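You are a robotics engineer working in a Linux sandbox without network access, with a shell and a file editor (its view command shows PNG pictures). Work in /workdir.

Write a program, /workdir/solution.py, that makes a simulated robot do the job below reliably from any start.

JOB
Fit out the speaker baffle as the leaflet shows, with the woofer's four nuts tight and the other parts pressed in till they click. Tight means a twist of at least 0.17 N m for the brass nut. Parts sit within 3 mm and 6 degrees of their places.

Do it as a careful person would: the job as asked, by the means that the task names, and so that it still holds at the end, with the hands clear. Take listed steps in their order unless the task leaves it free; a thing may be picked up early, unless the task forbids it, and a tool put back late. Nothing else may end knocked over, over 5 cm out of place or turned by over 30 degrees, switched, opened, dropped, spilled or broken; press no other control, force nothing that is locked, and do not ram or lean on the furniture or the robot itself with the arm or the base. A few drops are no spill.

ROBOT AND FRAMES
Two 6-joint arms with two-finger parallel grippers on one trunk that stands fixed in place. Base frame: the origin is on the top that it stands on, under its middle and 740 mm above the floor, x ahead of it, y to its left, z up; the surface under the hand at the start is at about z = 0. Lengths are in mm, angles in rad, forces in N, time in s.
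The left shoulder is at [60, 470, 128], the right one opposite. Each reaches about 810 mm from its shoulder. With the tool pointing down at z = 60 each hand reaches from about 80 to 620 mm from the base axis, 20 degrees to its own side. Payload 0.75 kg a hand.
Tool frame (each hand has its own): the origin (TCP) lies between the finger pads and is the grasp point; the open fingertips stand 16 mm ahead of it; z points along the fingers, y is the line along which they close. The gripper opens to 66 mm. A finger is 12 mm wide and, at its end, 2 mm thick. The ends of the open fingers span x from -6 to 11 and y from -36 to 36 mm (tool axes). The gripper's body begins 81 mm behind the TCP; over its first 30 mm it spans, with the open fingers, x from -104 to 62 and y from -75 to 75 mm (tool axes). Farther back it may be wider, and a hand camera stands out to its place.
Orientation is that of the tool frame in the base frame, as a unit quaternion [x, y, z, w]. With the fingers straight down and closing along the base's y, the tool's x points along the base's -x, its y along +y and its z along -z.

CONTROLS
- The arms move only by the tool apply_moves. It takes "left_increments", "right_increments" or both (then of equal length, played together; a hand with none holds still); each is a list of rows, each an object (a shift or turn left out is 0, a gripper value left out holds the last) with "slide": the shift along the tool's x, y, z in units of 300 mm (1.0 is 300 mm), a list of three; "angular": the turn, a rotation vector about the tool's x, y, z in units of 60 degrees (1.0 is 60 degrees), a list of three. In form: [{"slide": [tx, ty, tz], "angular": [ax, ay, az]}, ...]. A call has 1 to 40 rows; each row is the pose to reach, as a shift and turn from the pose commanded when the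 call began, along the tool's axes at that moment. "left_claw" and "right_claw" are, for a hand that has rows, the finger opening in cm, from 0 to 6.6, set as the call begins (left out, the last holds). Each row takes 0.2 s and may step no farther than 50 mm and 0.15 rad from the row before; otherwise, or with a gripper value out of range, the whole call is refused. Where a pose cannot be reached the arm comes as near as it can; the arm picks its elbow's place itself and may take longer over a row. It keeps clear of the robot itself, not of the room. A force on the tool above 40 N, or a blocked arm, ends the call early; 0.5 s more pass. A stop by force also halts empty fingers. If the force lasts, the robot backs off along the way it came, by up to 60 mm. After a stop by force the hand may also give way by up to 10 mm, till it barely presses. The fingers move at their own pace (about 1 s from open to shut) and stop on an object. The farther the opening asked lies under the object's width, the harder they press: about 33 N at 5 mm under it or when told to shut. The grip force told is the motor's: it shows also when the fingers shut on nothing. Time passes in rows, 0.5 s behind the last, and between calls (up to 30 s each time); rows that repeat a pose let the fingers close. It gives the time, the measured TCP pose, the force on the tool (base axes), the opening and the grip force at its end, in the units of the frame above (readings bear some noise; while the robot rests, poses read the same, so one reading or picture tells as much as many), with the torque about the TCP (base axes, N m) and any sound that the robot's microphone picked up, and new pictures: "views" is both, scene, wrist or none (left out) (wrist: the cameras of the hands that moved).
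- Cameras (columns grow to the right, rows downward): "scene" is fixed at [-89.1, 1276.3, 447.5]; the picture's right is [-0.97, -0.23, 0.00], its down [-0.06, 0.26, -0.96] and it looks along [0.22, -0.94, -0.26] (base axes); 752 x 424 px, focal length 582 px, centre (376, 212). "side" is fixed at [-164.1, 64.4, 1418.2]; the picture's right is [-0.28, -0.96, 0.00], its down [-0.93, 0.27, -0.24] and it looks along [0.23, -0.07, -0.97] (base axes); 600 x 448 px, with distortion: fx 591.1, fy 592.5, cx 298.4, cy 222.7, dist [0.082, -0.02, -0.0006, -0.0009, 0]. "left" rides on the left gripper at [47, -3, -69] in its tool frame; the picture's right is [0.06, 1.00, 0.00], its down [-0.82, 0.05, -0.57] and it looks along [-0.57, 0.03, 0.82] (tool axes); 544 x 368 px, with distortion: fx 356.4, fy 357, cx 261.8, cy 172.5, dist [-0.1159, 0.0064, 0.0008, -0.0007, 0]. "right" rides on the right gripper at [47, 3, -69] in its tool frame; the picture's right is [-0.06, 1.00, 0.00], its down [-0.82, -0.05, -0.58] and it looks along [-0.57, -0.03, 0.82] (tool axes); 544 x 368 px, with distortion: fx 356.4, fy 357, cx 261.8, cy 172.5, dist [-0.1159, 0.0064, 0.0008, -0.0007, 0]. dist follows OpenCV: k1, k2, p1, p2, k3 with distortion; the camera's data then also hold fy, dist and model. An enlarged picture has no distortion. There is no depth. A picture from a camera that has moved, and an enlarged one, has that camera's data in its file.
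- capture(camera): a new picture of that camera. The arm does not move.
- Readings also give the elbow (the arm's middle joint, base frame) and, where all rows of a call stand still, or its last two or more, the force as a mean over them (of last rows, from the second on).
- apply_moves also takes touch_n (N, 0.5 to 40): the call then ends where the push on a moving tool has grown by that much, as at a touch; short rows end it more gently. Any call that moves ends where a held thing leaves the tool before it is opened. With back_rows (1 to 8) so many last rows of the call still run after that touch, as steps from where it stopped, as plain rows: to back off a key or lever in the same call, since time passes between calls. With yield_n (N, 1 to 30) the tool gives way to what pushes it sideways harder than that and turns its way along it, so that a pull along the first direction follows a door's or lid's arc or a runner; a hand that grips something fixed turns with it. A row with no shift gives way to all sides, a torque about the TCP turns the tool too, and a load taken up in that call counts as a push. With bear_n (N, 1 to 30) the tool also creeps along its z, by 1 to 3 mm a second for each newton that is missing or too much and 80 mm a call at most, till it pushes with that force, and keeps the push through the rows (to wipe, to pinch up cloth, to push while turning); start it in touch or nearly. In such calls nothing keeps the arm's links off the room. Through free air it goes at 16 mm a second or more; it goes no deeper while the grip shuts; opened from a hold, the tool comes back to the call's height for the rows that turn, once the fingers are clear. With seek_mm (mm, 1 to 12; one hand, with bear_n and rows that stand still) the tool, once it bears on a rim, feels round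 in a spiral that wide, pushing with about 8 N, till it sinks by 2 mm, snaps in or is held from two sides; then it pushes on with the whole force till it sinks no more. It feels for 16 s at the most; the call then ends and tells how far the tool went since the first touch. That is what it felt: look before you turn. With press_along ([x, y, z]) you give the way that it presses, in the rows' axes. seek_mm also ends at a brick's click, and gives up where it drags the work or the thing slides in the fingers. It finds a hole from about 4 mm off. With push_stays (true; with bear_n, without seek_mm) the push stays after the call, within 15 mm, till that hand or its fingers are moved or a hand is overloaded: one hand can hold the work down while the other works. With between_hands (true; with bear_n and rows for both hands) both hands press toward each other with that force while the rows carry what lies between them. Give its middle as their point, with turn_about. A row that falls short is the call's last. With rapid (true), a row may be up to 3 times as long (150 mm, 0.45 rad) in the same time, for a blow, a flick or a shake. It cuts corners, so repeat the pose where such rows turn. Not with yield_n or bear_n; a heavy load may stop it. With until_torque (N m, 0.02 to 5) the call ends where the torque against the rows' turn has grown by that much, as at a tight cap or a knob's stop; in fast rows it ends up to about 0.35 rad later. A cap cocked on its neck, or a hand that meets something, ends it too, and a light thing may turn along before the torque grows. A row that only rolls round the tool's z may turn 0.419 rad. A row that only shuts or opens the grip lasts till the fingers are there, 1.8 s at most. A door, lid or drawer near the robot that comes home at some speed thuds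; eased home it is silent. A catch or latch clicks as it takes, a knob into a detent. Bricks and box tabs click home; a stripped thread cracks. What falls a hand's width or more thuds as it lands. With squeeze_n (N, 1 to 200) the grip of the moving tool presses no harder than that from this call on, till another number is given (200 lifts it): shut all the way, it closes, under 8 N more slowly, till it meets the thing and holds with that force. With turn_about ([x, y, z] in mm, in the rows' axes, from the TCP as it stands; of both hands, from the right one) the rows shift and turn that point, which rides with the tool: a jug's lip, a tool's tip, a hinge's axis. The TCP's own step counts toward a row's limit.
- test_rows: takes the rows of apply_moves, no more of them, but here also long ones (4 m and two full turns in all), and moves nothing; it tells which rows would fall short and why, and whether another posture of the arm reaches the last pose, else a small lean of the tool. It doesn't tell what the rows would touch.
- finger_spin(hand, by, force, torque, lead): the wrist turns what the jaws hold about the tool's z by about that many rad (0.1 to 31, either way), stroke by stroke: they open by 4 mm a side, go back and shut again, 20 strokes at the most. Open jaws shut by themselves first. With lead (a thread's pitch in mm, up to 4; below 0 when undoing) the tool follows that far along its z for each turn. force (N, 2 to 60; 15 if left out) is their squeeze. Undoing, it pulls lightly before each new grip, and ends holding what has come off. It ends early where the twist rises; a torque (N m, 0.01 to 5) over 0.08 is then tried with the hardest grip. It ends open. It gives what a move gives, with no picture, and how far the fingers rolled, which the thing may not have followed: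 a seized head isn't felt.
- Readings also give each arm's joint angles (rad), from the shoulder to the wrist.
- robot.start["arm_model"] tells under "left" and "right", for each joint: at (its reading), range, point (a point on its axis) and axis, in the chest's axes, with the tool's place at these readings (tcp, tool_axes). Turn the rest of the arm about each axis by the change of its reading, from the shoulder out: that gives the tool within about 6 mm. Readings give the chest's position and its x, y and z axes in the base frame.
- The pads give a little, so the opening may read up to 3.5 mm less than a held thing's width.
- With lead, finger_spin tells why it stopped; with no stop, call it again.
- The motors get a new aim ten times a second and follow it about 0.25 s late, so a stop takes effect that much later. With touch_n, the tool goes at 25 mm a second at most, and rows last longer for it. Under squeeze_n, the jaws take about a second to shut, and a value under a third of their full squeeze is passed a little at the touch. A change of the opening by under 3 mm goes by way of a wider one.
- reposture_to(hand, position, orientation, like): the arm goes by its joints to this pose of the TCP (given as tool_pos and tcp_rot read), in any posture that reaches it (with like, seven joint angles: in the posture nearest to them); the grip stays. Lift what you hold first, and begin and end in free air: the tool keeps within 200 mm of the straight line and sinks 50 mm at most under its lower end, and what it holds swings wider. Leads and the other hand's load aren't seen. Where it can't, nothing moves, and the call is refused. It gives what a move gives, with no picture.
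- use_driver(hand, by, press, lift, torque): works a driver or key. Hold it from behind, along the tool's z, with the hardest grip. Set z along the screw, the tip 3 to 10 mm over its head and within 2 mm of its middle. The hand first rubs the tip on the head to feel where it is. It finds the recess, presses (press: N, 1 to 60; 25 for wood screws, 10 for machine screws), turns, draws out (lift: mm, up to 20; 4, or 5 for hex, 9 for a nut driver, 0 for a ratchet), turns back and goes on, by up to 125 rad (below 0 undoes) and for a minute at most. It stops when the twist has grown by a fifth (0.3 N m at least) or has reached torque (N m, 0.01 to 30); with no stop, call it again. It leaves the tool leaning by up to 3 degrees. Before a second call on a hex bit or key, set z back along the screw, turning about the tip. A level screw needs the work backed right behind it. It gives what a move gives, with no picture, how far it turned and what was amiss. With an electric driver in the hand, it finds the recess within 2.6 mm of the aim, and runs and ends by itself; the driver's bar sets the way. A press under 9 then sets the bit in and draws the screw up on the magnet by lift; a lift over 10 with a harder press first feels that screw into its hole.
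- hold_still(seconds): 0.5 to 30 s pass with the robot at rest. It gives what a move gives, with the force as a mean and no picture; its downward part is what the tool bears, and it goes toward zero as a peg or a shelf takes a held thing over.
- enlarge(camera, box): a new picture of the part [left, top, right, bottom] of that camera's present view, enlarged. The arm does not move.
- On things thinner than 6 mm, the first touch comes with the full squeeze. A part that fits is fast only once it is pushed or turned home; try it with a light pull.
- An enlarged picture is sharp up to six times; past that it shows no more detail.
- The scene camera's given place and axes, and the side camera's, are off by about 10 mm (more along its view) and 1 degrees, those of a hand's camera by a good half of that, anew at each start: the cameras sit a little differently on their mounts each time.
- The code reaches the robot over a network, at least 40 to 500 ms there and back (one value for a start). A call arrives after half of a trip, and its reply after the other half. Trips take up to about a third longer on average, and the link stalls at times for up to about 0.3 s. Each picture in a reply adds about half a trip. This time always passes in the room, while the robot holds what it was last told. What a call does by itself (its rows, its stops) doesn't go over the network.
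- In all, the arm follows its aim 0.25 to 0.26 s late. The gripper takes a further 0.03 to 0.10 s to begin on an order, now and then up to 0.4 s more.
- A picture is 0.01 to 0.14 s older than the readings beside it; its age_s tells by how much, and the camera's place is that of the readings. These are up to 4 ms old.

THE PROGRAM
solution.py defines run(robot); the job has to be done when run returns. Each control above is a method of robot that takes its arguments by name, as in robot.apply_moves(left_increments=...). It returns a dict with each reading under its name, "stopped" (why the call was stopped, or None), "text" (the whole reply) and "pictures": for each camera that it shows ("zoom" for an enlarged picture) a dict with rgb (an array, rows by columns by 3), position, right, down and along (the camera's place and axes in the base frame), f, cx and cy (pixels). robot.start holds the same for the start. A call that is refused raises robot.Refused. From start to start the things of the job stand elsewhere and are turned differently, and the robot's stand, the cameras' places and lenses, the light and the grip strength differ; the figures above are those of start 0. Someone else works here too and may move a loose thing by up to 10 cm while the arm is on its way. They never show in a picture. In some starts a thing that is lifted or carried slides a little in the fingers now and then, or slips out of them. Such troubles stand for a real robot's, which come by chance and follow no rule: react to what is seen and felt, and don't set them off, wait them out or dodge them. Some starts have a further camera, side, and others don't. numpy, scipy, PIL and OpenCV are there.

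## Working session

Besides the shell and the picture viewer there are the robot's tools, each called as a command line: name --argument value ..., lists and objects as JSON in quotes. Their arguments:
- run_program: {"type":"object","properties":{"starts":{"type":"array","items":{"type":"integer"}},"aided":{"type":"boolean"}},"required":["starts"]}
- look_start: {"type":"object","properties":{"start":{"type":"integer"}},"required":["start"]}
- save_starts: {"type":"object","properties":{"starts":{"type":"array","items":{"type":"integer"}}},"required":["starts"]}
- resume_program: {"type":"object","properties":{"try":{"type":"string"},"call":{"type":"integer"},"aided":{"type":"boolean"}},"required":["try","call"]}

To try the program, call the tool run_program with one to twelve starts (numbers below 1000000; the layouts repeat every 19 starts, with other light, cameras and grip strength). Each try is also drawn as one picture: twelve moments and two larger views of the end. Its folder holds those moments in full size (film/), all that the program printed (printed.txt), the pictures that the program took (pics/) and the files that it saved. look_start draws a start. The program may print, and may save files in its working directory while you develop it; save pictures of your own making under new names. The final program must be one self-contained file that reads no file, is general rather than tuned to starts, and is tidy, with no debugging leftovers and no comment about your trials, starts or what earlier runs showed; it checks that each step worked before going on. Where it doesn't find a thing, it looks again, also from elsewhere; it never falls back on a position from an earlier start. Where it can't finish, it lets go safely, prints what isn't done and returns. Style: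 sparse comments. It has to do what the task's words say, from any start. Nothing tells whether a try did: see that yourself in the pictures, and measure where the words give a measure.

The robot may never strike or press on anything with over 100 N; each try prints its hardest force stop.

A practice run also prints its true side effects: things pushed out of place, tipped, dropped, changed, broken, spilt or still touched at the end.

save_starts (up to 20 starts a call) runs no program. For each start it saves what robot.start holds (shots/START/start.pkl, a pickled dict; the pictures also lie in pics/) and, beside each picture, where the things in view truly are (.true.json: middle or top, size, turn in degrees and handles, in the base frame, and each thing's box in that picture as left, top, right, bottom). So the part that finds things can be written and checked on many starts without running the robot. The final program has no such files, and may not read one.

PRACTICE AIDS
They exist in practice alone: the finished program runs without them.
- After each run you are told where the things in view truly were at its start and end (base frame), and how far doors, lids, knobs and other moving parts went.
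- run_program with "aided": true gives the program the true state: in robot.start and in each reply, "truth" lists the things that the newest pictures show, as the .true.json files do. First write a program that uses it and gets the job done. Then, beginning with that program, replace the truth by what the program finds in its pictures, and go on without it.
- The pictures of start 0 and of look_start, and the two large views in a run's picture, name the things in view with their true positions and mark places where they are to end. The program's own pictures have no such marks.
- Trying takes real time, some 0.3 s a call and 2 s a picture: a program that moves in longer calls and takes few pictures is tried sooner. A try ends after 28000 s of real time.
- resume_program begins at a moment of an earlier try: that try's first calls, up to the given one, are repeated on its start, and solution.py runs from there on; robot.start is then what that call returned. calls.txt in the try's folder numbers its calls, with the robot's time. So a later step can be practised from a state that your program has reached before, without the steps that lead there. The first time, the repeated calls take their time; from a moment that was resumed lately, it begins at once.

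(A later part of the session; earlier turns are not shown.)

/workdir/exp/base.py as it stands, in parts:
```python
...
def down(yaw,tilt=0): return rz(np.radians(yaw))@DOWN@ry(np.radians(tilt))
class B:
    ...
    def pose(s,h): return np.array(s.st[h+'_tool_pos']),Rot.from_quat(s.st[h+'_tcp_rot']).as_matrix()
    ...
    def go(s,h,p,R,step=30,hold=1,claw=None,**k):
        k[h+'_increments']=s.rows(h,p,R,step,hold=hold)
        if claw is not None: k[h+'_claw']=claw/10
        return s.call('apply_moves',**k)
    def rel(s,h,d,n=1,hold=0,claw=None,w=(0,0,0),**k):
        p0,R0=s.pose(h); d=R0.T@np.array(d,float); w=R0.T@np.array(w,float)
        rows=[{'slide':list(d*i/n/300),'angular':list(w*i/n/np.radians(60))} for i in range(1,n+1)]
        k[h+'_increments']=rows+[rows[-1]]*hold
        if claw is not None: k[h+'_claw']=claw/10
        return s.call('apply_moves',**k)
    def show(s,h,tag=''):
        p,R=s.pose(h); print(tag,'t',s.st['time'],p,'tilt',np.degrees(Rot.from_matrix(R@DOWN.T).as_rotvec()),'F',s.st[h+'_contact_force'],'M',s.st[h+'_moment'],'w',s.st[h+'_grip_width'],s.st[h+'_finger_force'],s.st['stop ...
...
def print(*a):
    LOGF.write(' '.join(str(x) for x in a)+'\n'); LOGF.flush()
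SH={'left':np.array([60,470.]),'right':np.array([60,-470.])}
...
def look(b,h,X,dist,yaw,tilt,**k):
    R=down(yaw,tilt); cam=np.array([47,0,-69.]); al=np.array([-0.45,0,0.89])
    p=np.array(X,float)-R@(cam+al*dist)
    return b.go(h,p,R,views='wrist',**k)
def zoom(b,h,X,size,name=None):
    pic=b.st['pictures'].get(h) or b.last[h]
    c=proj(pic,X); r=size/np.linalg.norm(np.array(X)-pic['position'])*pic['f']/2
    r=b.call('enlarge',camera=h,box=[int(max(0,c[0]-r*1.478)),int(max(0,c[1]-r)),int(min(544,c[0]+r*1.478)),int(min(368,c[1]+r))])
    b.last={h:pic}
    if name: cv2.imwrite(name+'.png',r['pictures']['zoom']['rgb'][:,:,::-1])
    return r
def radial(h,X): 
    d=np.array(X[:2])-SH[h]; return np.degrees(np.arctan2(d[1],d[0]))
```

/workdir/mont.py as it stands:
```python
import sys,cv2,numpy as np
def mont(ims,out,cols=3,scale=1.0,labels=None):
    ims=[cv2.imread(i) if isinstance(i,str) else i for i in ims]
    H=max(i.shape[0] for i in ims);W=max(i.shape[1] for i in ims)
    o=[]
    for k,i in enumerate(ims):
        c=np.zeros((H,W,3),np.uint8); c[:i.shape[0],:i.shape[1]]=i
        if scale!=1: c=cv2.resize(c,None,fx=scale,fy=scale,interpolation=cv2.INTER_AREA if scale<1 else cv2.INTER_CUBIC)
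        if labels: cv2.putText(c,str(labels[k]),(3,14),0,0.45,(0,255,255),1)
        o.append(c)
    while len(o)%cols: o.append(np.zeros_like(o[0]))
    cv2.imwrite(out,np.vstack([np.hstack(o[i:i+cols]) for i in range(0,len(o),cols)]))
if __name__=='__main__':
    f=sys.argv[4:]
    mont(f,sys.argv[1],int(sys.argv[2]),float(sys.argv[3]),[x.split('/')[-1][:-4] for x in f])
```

```bash
cd /workdir; p=runs/005_start0; python3 mont.py tmp/m.png 4 0.8 $p/c_brassnut5_0.png $p/c_brassnut5_1.png $p/c_crossoverboard8_1.png $p/c_largecapacitor11_1.png $p/c_largecoil9_1.png $p/c_porttube7_1.png $p/c_resistor13_0.png $p/c_resistor13_1.png $p/c_smallcapacitor12_1.png $p/c_smallcoil10_1.png $p/c_tweeter6_1.png $p/c_woofer1_1.png; p=runs/005_start; python3 mont.py tmp/m2.png 4 0.8 ${p}1/c_brassnut2_1.png ${p}1/c_brassnut2_2.png ${p}7/c_brassnut5_0.png ${p}7/c_brassnut5_1.png ${p}1/c_resistor13_0.png ${p}1/c_resistor13_1.png ${p}1/c_resistor13_2.png ${p}16/c_largecapacitor11_0.png ${p}16/c_largecapacitor11_1.png ${p}16/c_largecapacitor11_2.png ${p}16/c_tweeter6_1.png ${p}16/c_tweeter6_2.png ${p}5/c_porttube7_0.png ${p}5/c_porttube7_1.png ${p}7/c_porttube7_0.png ${p}7/c_porttube7_2.png
```

```text
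(no output)
```

View /workdir/tmp/m.png

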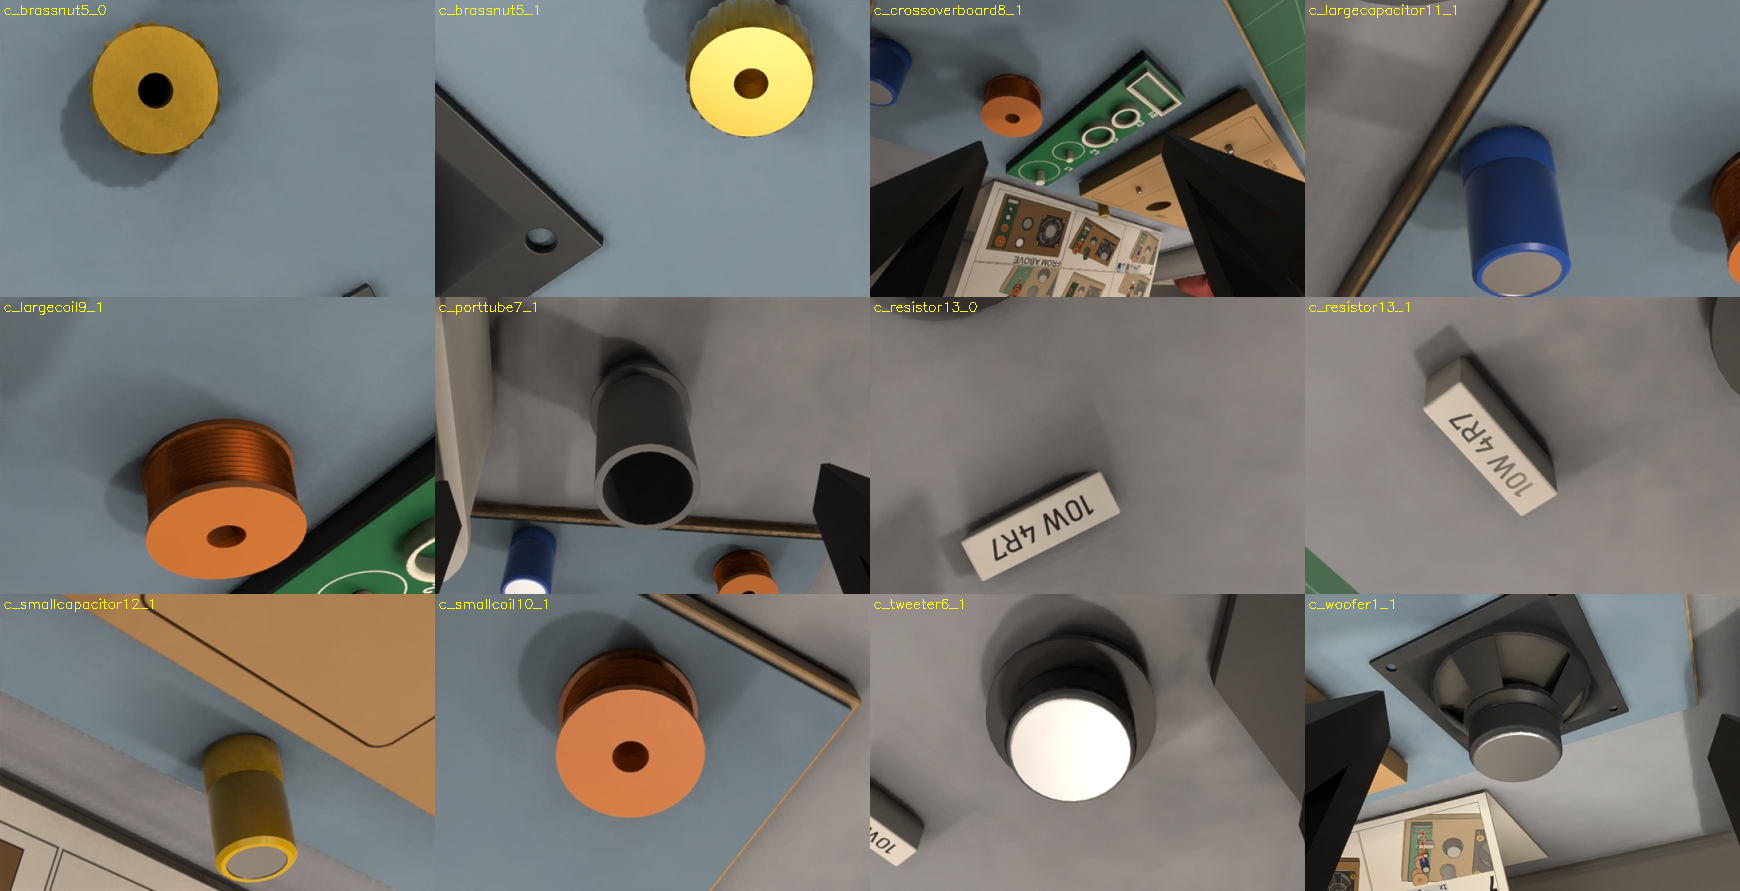

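View /workdir/tmp/m2.png

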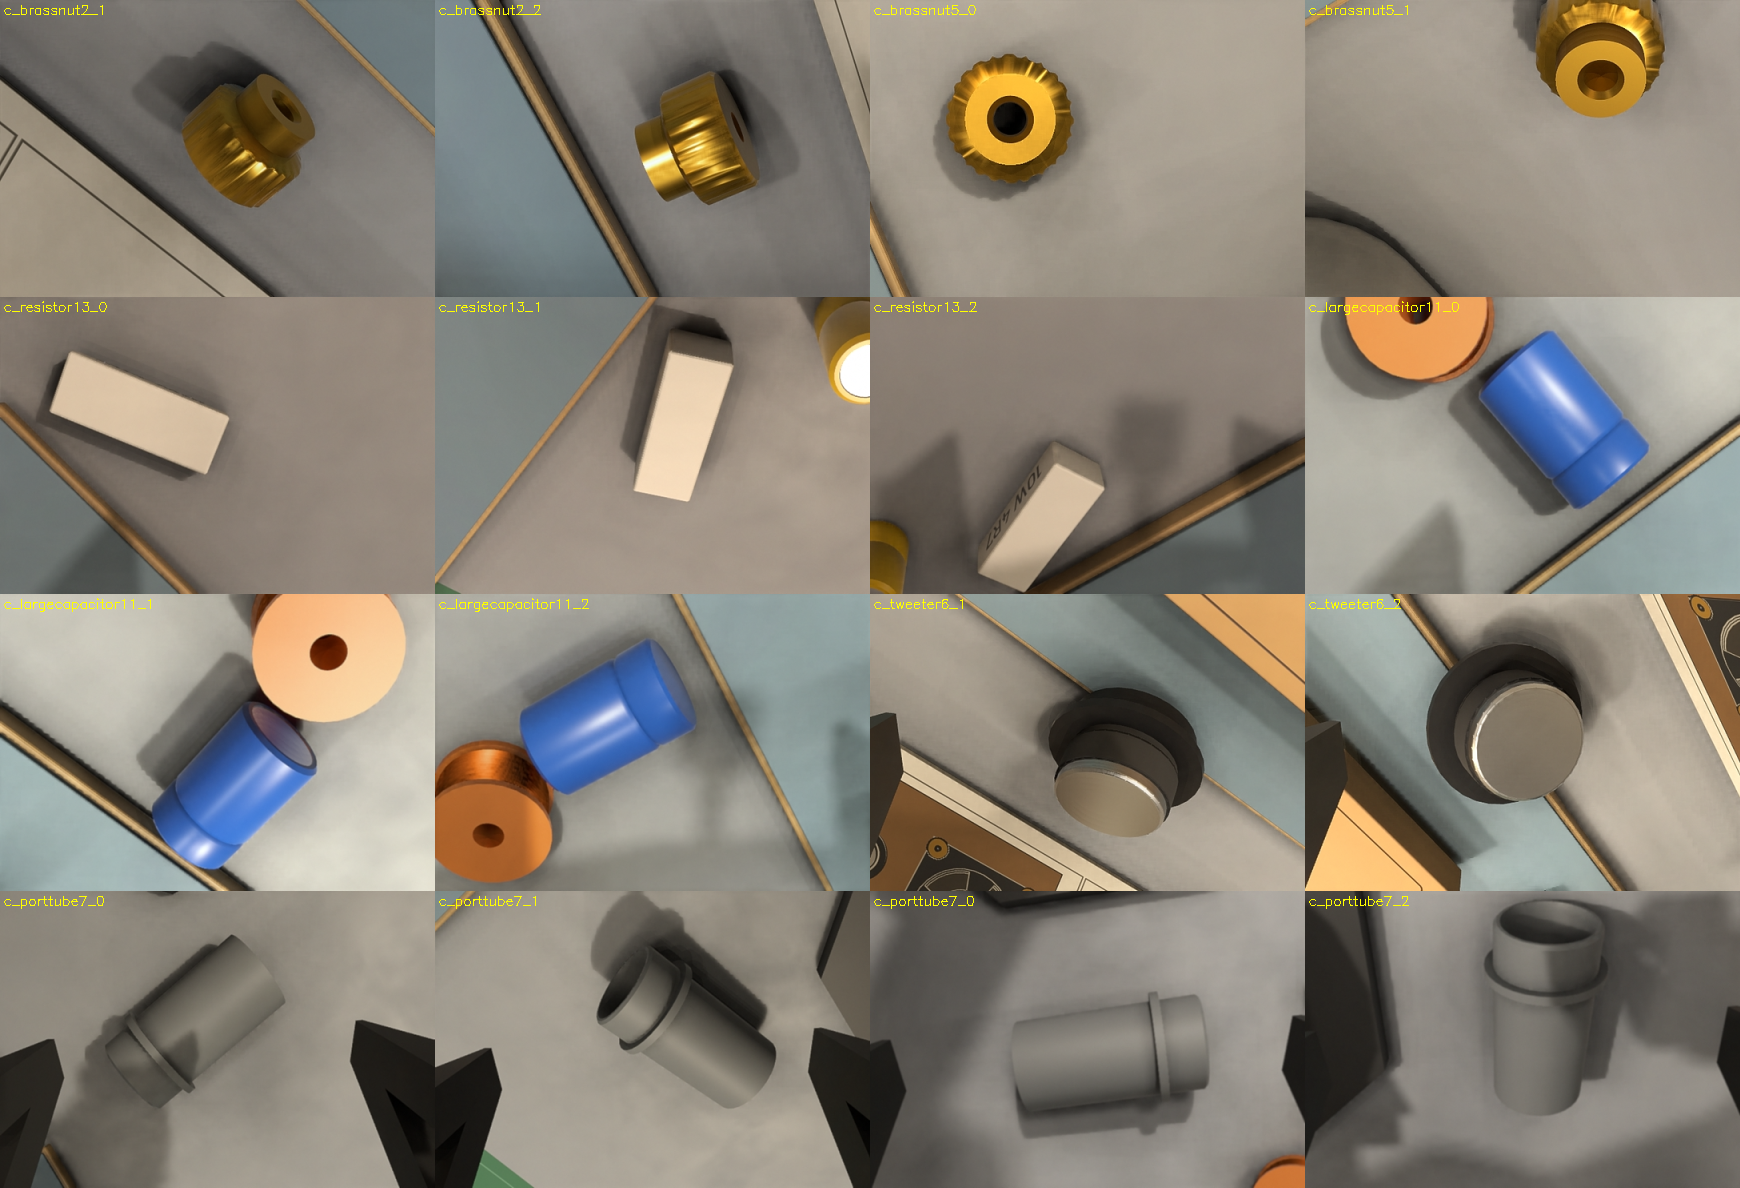

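```bash
cd /workdir; python3 -c "
import cv2,numpy as np,json
np.set_printoptions(precision=1,suppress=True)
c=json.load(open('runs/002_start12/pics/011_zoom.json')) if __import__('os').path.exists('runs/002_start12/pics/011_zoom.json') else None
print(c)
H=cv2.getPerspectiveTransform(np.float32([[27.5,131],[428,85],[474,317],[57,366]]),np.float32([[-160,95],[160,95],[160,-95],[-160,-95]]))
pts={'s1':(66,177),'s2':(201,161),'s3':(84,309),'s4':(222,292),'wooferL':(75,236),'wooferR':(210,232),'port':(288,143),'portR':(310,143),'tw':(293,232),'twR':(322,232),'peg1':(391,155),'peg2':(415,278),'o1':(344,101),'o2':(416,93),'o3':(457,309),'o4':(381,318)}
for k,p in pts.items(): print(k,cv2.perspectiveTransform(np.float32([[p]]),H)[0,0])
H=cv2.getPerspectiveTransform(np.float32([[461,63],[526,55],[571,264],[502,272]]),np.float32([[-27,87],[27,87],[27,-87],[-27,-87]]))
for k,p in {'L1':(501,85),'L2':(512,139),'C1':(523,182),'C2':(531,216),'R':(538,251)}.items(): print(k,cv2.perspectiveTransform(np.float32([[p]]),H)[0,0])
"
cat > exp/e3.py <<'E'
def main(b):
    T=b.st['truth']
    B=np.array([t for t in T if t['name']=='speaker baffle'][0]['centre']); B[2]=27
    X=np.array([t for t in T if t['name']=='crossover board'][0]['centre']); X[2]=18
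    rng=np.random.default_rng(1)
    for h in ('right','left'):
        o='left' if h=='right' else 'right'
        p,R=b.pose(o); b.go(o,list(SH[o]+[250,-np.sign(SH[o][1])*-30])+[250],down(0))
        sg=1 if h=='left' else -1
        for i in range(22):
            tg=B+[rng.uniform(-40,10),sg*rng.uniform(-20,90),0]
            tilt=rng.uniform(-12,32); yaw=rng.uniform(-130,130)+radial(h,tg) if i%2 else rng.uniform(-40,40)+radial(h,tg)
            d=rng.uniform(190,330)
            look(b,h,tg,d,yaw,tilt); b.show(h,i)
            if i%6==5:
                for dd in ([25,0,0],[0,25,0],[0,0,25]):
                    for s in (1,-1):
                        b.rel(h,s*np.array(dd)); b.rel(h,-s*np.array(dd),views='wrist')
                    break
        if h=='right':
            for yaw,tilt,d in ((0,30,230),(90,30,230),(30,0,200),(120,0,200),(-60,0,200)):
                look(b,h,X,d,yaw,tilt); zoom(b,h,X,170,f'x{yaw}_{tilt}')
        p,R=b.pose(h); b.go(h,[p[0],p[1],250],R)
E
cat exp/base.py exp/e3.py > solution.py
```

```text
{'position': [-60.4, 30.4, 1182.9], 'right': [-0.1306, -0.9914, 0.0], 'down': [-0.9589, 0.1263, -0.2543], 'along': [0.2521, -0.0332, -0.9671], 'f': 1549.5, 'cx': 29.7, 'cy': 268.2, 'age_s': 0.044}
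s1 [-134.6   53.5]
s2 [-27.8  53.8]
s3 [-134.   -53.4]
s4 [-27.3 -52.8]
wooferL [-133.6    5. ]
wooferR [-29.4  -4.3]
port [42.2 60.4]
portR [59.3 58.3]
tw [ 34.3 -12. ]
twR [ 56.5 -14.7]
peg1 [120.6  40.8]
peg2 [121.1 -59.5]
o1 [91.7 89.7]
o2 [149.4  89.5]
o3 [148.4 -87.3]
o4 [ 89.7 -87.4]
L1 [ 1.8 64. ]
L2 [ 1.6 17.8]
C1 [  3.3 -18.2]
C2 [  4.1 -46.1]
R [  3.9 -74. ]
```

run_program --starts '[14,2]' --aided true

```text
start 14: the program ran to its end; ended at 163 s after 82 calls; force stops 0; side effects: none; picture: runs/006_start14/film.png
truly, at the start (base frame, mm): speaker baffle middle [315.0, -20.0, 29.0], turned -90.0 degrees; woofer middle [375.0, 245.0, 38.0], turned -86.0 degrees; brass nut middle [440.0, -12.0, 18.0], turned -16.0 degrees; brass nut middle [172.0, 348.0, 9.0], turned -122.0 degrees; brass nut middle [341.0, 342.0, 18.0], turned 60.0 degrees; brass nut middle [215.0, 380.0, 9.0], turned -3.0 degrees; tweeter middle [413.0, -315.0, 25.0], turned -90.0 degrees; port tube middle [284.0, -464.0, 33.0], turned 100.0 degrees; crossover board middle [342.0, -240.0, 22.0], turned -90.0 degrees; large coil middle [342.0, -310.0, 20.0], turned -90.0 degrees; small coil middle [156.0, -9.0, 9.0], turned -135.0 degrees; large capacitor middle [335.0, -373.0, 26.0], turned 77.0 degrees; small capacitor middle [464.0, -183.0, 13.0], turned -63.0 degrees; resistor middle [231.0, -404.0, 15.0], turned -141.0 degrees; speaker board middle [330.0, -20.0, 5.0], turned -90.0 degrees; speaker leaflet middle [598.0, -4.0, 133.0], turned -87.0 degrees
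truly, at the end (base frame, mm): speaker baffle middle [315.0, -20.0, 29.0], turned -90.0 degrees; woofer middle [375.0, 245.0, 38.0], turned -86.0 degrees; brass nut middle [440.0, -12.0, 18.0], turned -16.0 degrees; brass nut middle [172.0, 348.0, 9.0], turned -122.0 degrees; brass nut middle [341.0, 342.0, 18.0], turned 60.0 degrees; brass nut middle [215.0, 380.0, 9.0], turned -3.0 degrees; tweeter middle [413.0, -315.0, 25.0], turned -90.0 degrees; port tube middle [284.0, -464.0, 33.0], turned 100.0 degrees; crossover board middle [342.0, -240.0, 22.0], turned -90.0 degrees; large coil middle [342.0, -310.0, 20.0], turned -90.0 degrees; small coil middle [156.0, -9.0, 9.0], turned -135.0 degrees; large capacitor middle [335.0, -373.0, 26.0], turned 77.0 degrees; small capacitor middle [464.0, -183.0, 13.0], turned -63.0 degrees; resistor middle [231.0, -404.0, 15.0], turned -141.0 degrees; speaker board middle [330.0, -20.0, 5.0], turned -90.0 degrees; blue t-shirt middle [545.0, -514.0, 60.0]

start 2: the program ran to its end; ended at 186 s after 82 calls; force stops 0; side effects: none; picture: runs/006_start2/film.png
truly, at the start (base frame, mm): speaker baffle middle [265.0, 30.0, 29.0], turned -90.0 degrees; woofer middle [325.0, 295.0, 38.0], turned -86.0 degrees; brass nut middle [128.0, 54.0, 9.0], turned 87.0 degrees; brass nut middle [268.0, 431.0, 9.0], turned -26.0 degrees; brass nut middle [83.0, 348.0, 9.0], turned 20.0 degrees; brass nut middle [230.0, 386.0, 18.0], turned -118.0 degrees; tweeter middle [363.0, -265.0, 25.0], turned -90.0 degrees; port tube middle [315.0, -325.0, 42.0], turned -90.0 degrees; crossover board middle [292.0, -190.0, 22.0], turned -90.0 degrees; large coil middle [238.0, -364.0, 16.0], turned 42.0 degrees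; small coil middle [253.0, -257.0, 18.0], turned -128.0 degrees; large capacitor middle [435.0, -135.0, 11.0], turned 91.0 degrees; small capacitor middle [10.0, -306.0, 13.0], turned 118.0 degrees; resistor middle [163.0, -369.0, 6.0], turned -152.0 degrees; speaker board middle [280.0, 30.0, 5.0], turned -90.0 degrees; speaker leaflet middle [556.0, -5.0, 133.0], turned -90.0 degrees
truly, at the end (base frame, mm): speaker baffle middle [265.0, 30.0, 29.0], turned -90.0 degrees; woofer middle [325.0, 295.0, 38.0], turned -86.0 degrees; brass nut middle [128.0, 54.0, 9.0], turned 87.0 degrees; brass nut middle [268.0, 431.0, 9.0], turned -26.0 degrees; brass nut middle [83.0, 348.0, 9.0], turned 20.0 degrees; brass nut middle [230.0, 386.0, 18.0], turned -118.0 degrees; tweeter middle [363.0, -265.0, 25.0], turned -90.0 degrees; port tube middle [315.0, -325.0, 42.0], turned -90.0 degrees; crossover board middle [292.0, -190.0, 22.0], turned -90.0 degrees; large coil middle [238.0, -364.0, 16.0], turned 42.0 degrees; small coil middle [253.0, -257.0, 18.0], turned -128.0 degrees; large capacitor middle [435.0, -135.0, 11.0], turned 91.0 degrees; small capacitor middle [10.0, -306.0, 13.0], turned 118.0 degrees; resistor middle [163.0, -369.0, 6.0], turned -152.0 degrees; speaker board middle [280.0, 30.0, 5.0], turned -90.0 degrees; blue t-shirt middle [495.0, -464.0, 60.0]
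```

```bash
cd /workdir; cat > dev.py <<'E'
import pickle,cv2,numpy as np,glob,json
from scipy.spatial.transform import Rotation as Rot
np.set_printoptions(precision=2,suppress=True,linewidth=170)
def load(d):
    L=pickle.load(open(d+'/log.pkl','rb'))
    for n,k,r in L:
        for c,p in (r.get('pictures') or {}).items():
            p['rgb']=cv2.imdecode(p['rgb'],1)
        if 'state' not in r: r['state']={a:b for a,b in r.items() if a.startswith(('left_','right_'))}
    return L
def start(s): return pickle.load(open(f'shots/{s}/start.pkl','rb'))
def tool(st,h): return np.array(st[h+'_tool_pos']),Rot.from_quat(st[h+'_tcp_rot']).as_matrix()
def thing(T,n): return [t for t in T if t['name']==n]
E
python3 -c "
from dev import *
for s in range(0,19,3):
    d=start(s)
    for h in ('left','right'):
        p,R=tool(d,h); c=d['pictures'][h]
        print(s,h,R.T@(c['position']-p),R.T@c['right'],R.T@c['along'],c['f'],c['cx'],c['cy'],c['dist'])
ims=[]
for s in range(0,16,2):
    d=start(s); ims.append(d['pictures']['left']['rgb'][80:240,90:450,::-1])
from mont import mont
mont([(255*(i/255.)**0.55).astype(np.uint8) for i in ims],'tmp/m.png',4,1.3)
"
```

```text
0 left [ 46.91  -2.61 -68.85] [0.06 1.   0.  ] [-0.57  0.03  0.82] 356.4 261.8 172.5 [-0.12  0.01  0.   -0.    0.  ]
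0 right [ 47.14   2.11 -68.45] [-0.06  1.    0.  ] [-0.57 -0.04  0.82] 356.4 261.8 172.5 [-0.12  0.01  0.   -0.    0.  ]
3 left [ 47.25  -2.78 -69.24] [ 0.06  1.   -0.  ] [-0.57  0.04  0.82] 356.4 261.8 172.5 [-0.12  0.01  0.   -0.    0.  ]
3 right [ 46.34   2.81 -68.46] [-0.06  1.   -0.  ] [-0.57 -0.03  0.82] 356.4 261.8 172.5 [-0.12  0.01  0.   -0.    0.  ]
6 left [ 46.81  -3.03 -68.97] [ 0.06  1.   -0.  ] [-0.57  0.04  0.82] 356.4 261.8 172.5 [-0.12  0.01  0.   -0.    0.  ]
6 right [ 46.4    3.28 -68.44] [-0.06  1.   -0.  ] [-0.58 -0.03  0.82] 356.4 261.8 172.5 [-0.12  0.01  0.   -0.    0.  ]
9 left [ 46.89  -3.06 -68.94] [0.06 1.   0.  ] [-0.57  0.03  0.82] 356.4 261.8 172.5 [-0.12  0.01  0.   -0.    0.  ]
9 right [ 47.15   3.52 -68.64] [-0.06  1.    0.  ] [-0.57 -0.04  0.82] 356.4 261.8 172.5 [-0.12  0.01  0.   -0.    0.  ]
12 left [ 47.05  -2.96 -68.83] [ 0.06  1.   -0.  ] [-0.57  0.04  0.82] 356.4 261.8 172.5 [-0.12  0.01  0.   -0.    0.  ]
12 right [ 48.01   2.72 -68.92] [-0.06  1.   -0.  ] [-0.57 -0.03  0.82] 356.4 261.8 172.5 [-0.12  0.01  0.   -0.    0.  ]
15 left [ 47.29  -2.93 -68.92] [0.06 1.   0.  ] [-0.57  0.04  0.82] 356.4 261.8 172.5 [-0.12  0.01  0.   -0.    0.  ]
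15 right [ 46.27   3.35 -68.62] [-0.06  1.    0.  ] [-0.57 -0.03  0.82] 356.4 261.8 172.5 [-0.12  0.01  0.   -0.    0.  ]
18 left [ 46.95  -2.96 -68.93] [0.06 1.   0.  ] [-0.57  0.03  0.82] 356.4 261.8 172.5 [-0.12  0.01  0.   -0.    0.  ]
18 right [ 47.14   3.75 -68.73] [-0.06  1.    0.  ] [-0.57 -0.04  0.82] 356.4 261.8 172.5 [-0.12  0.01  0.   -0.    0.  ]
```

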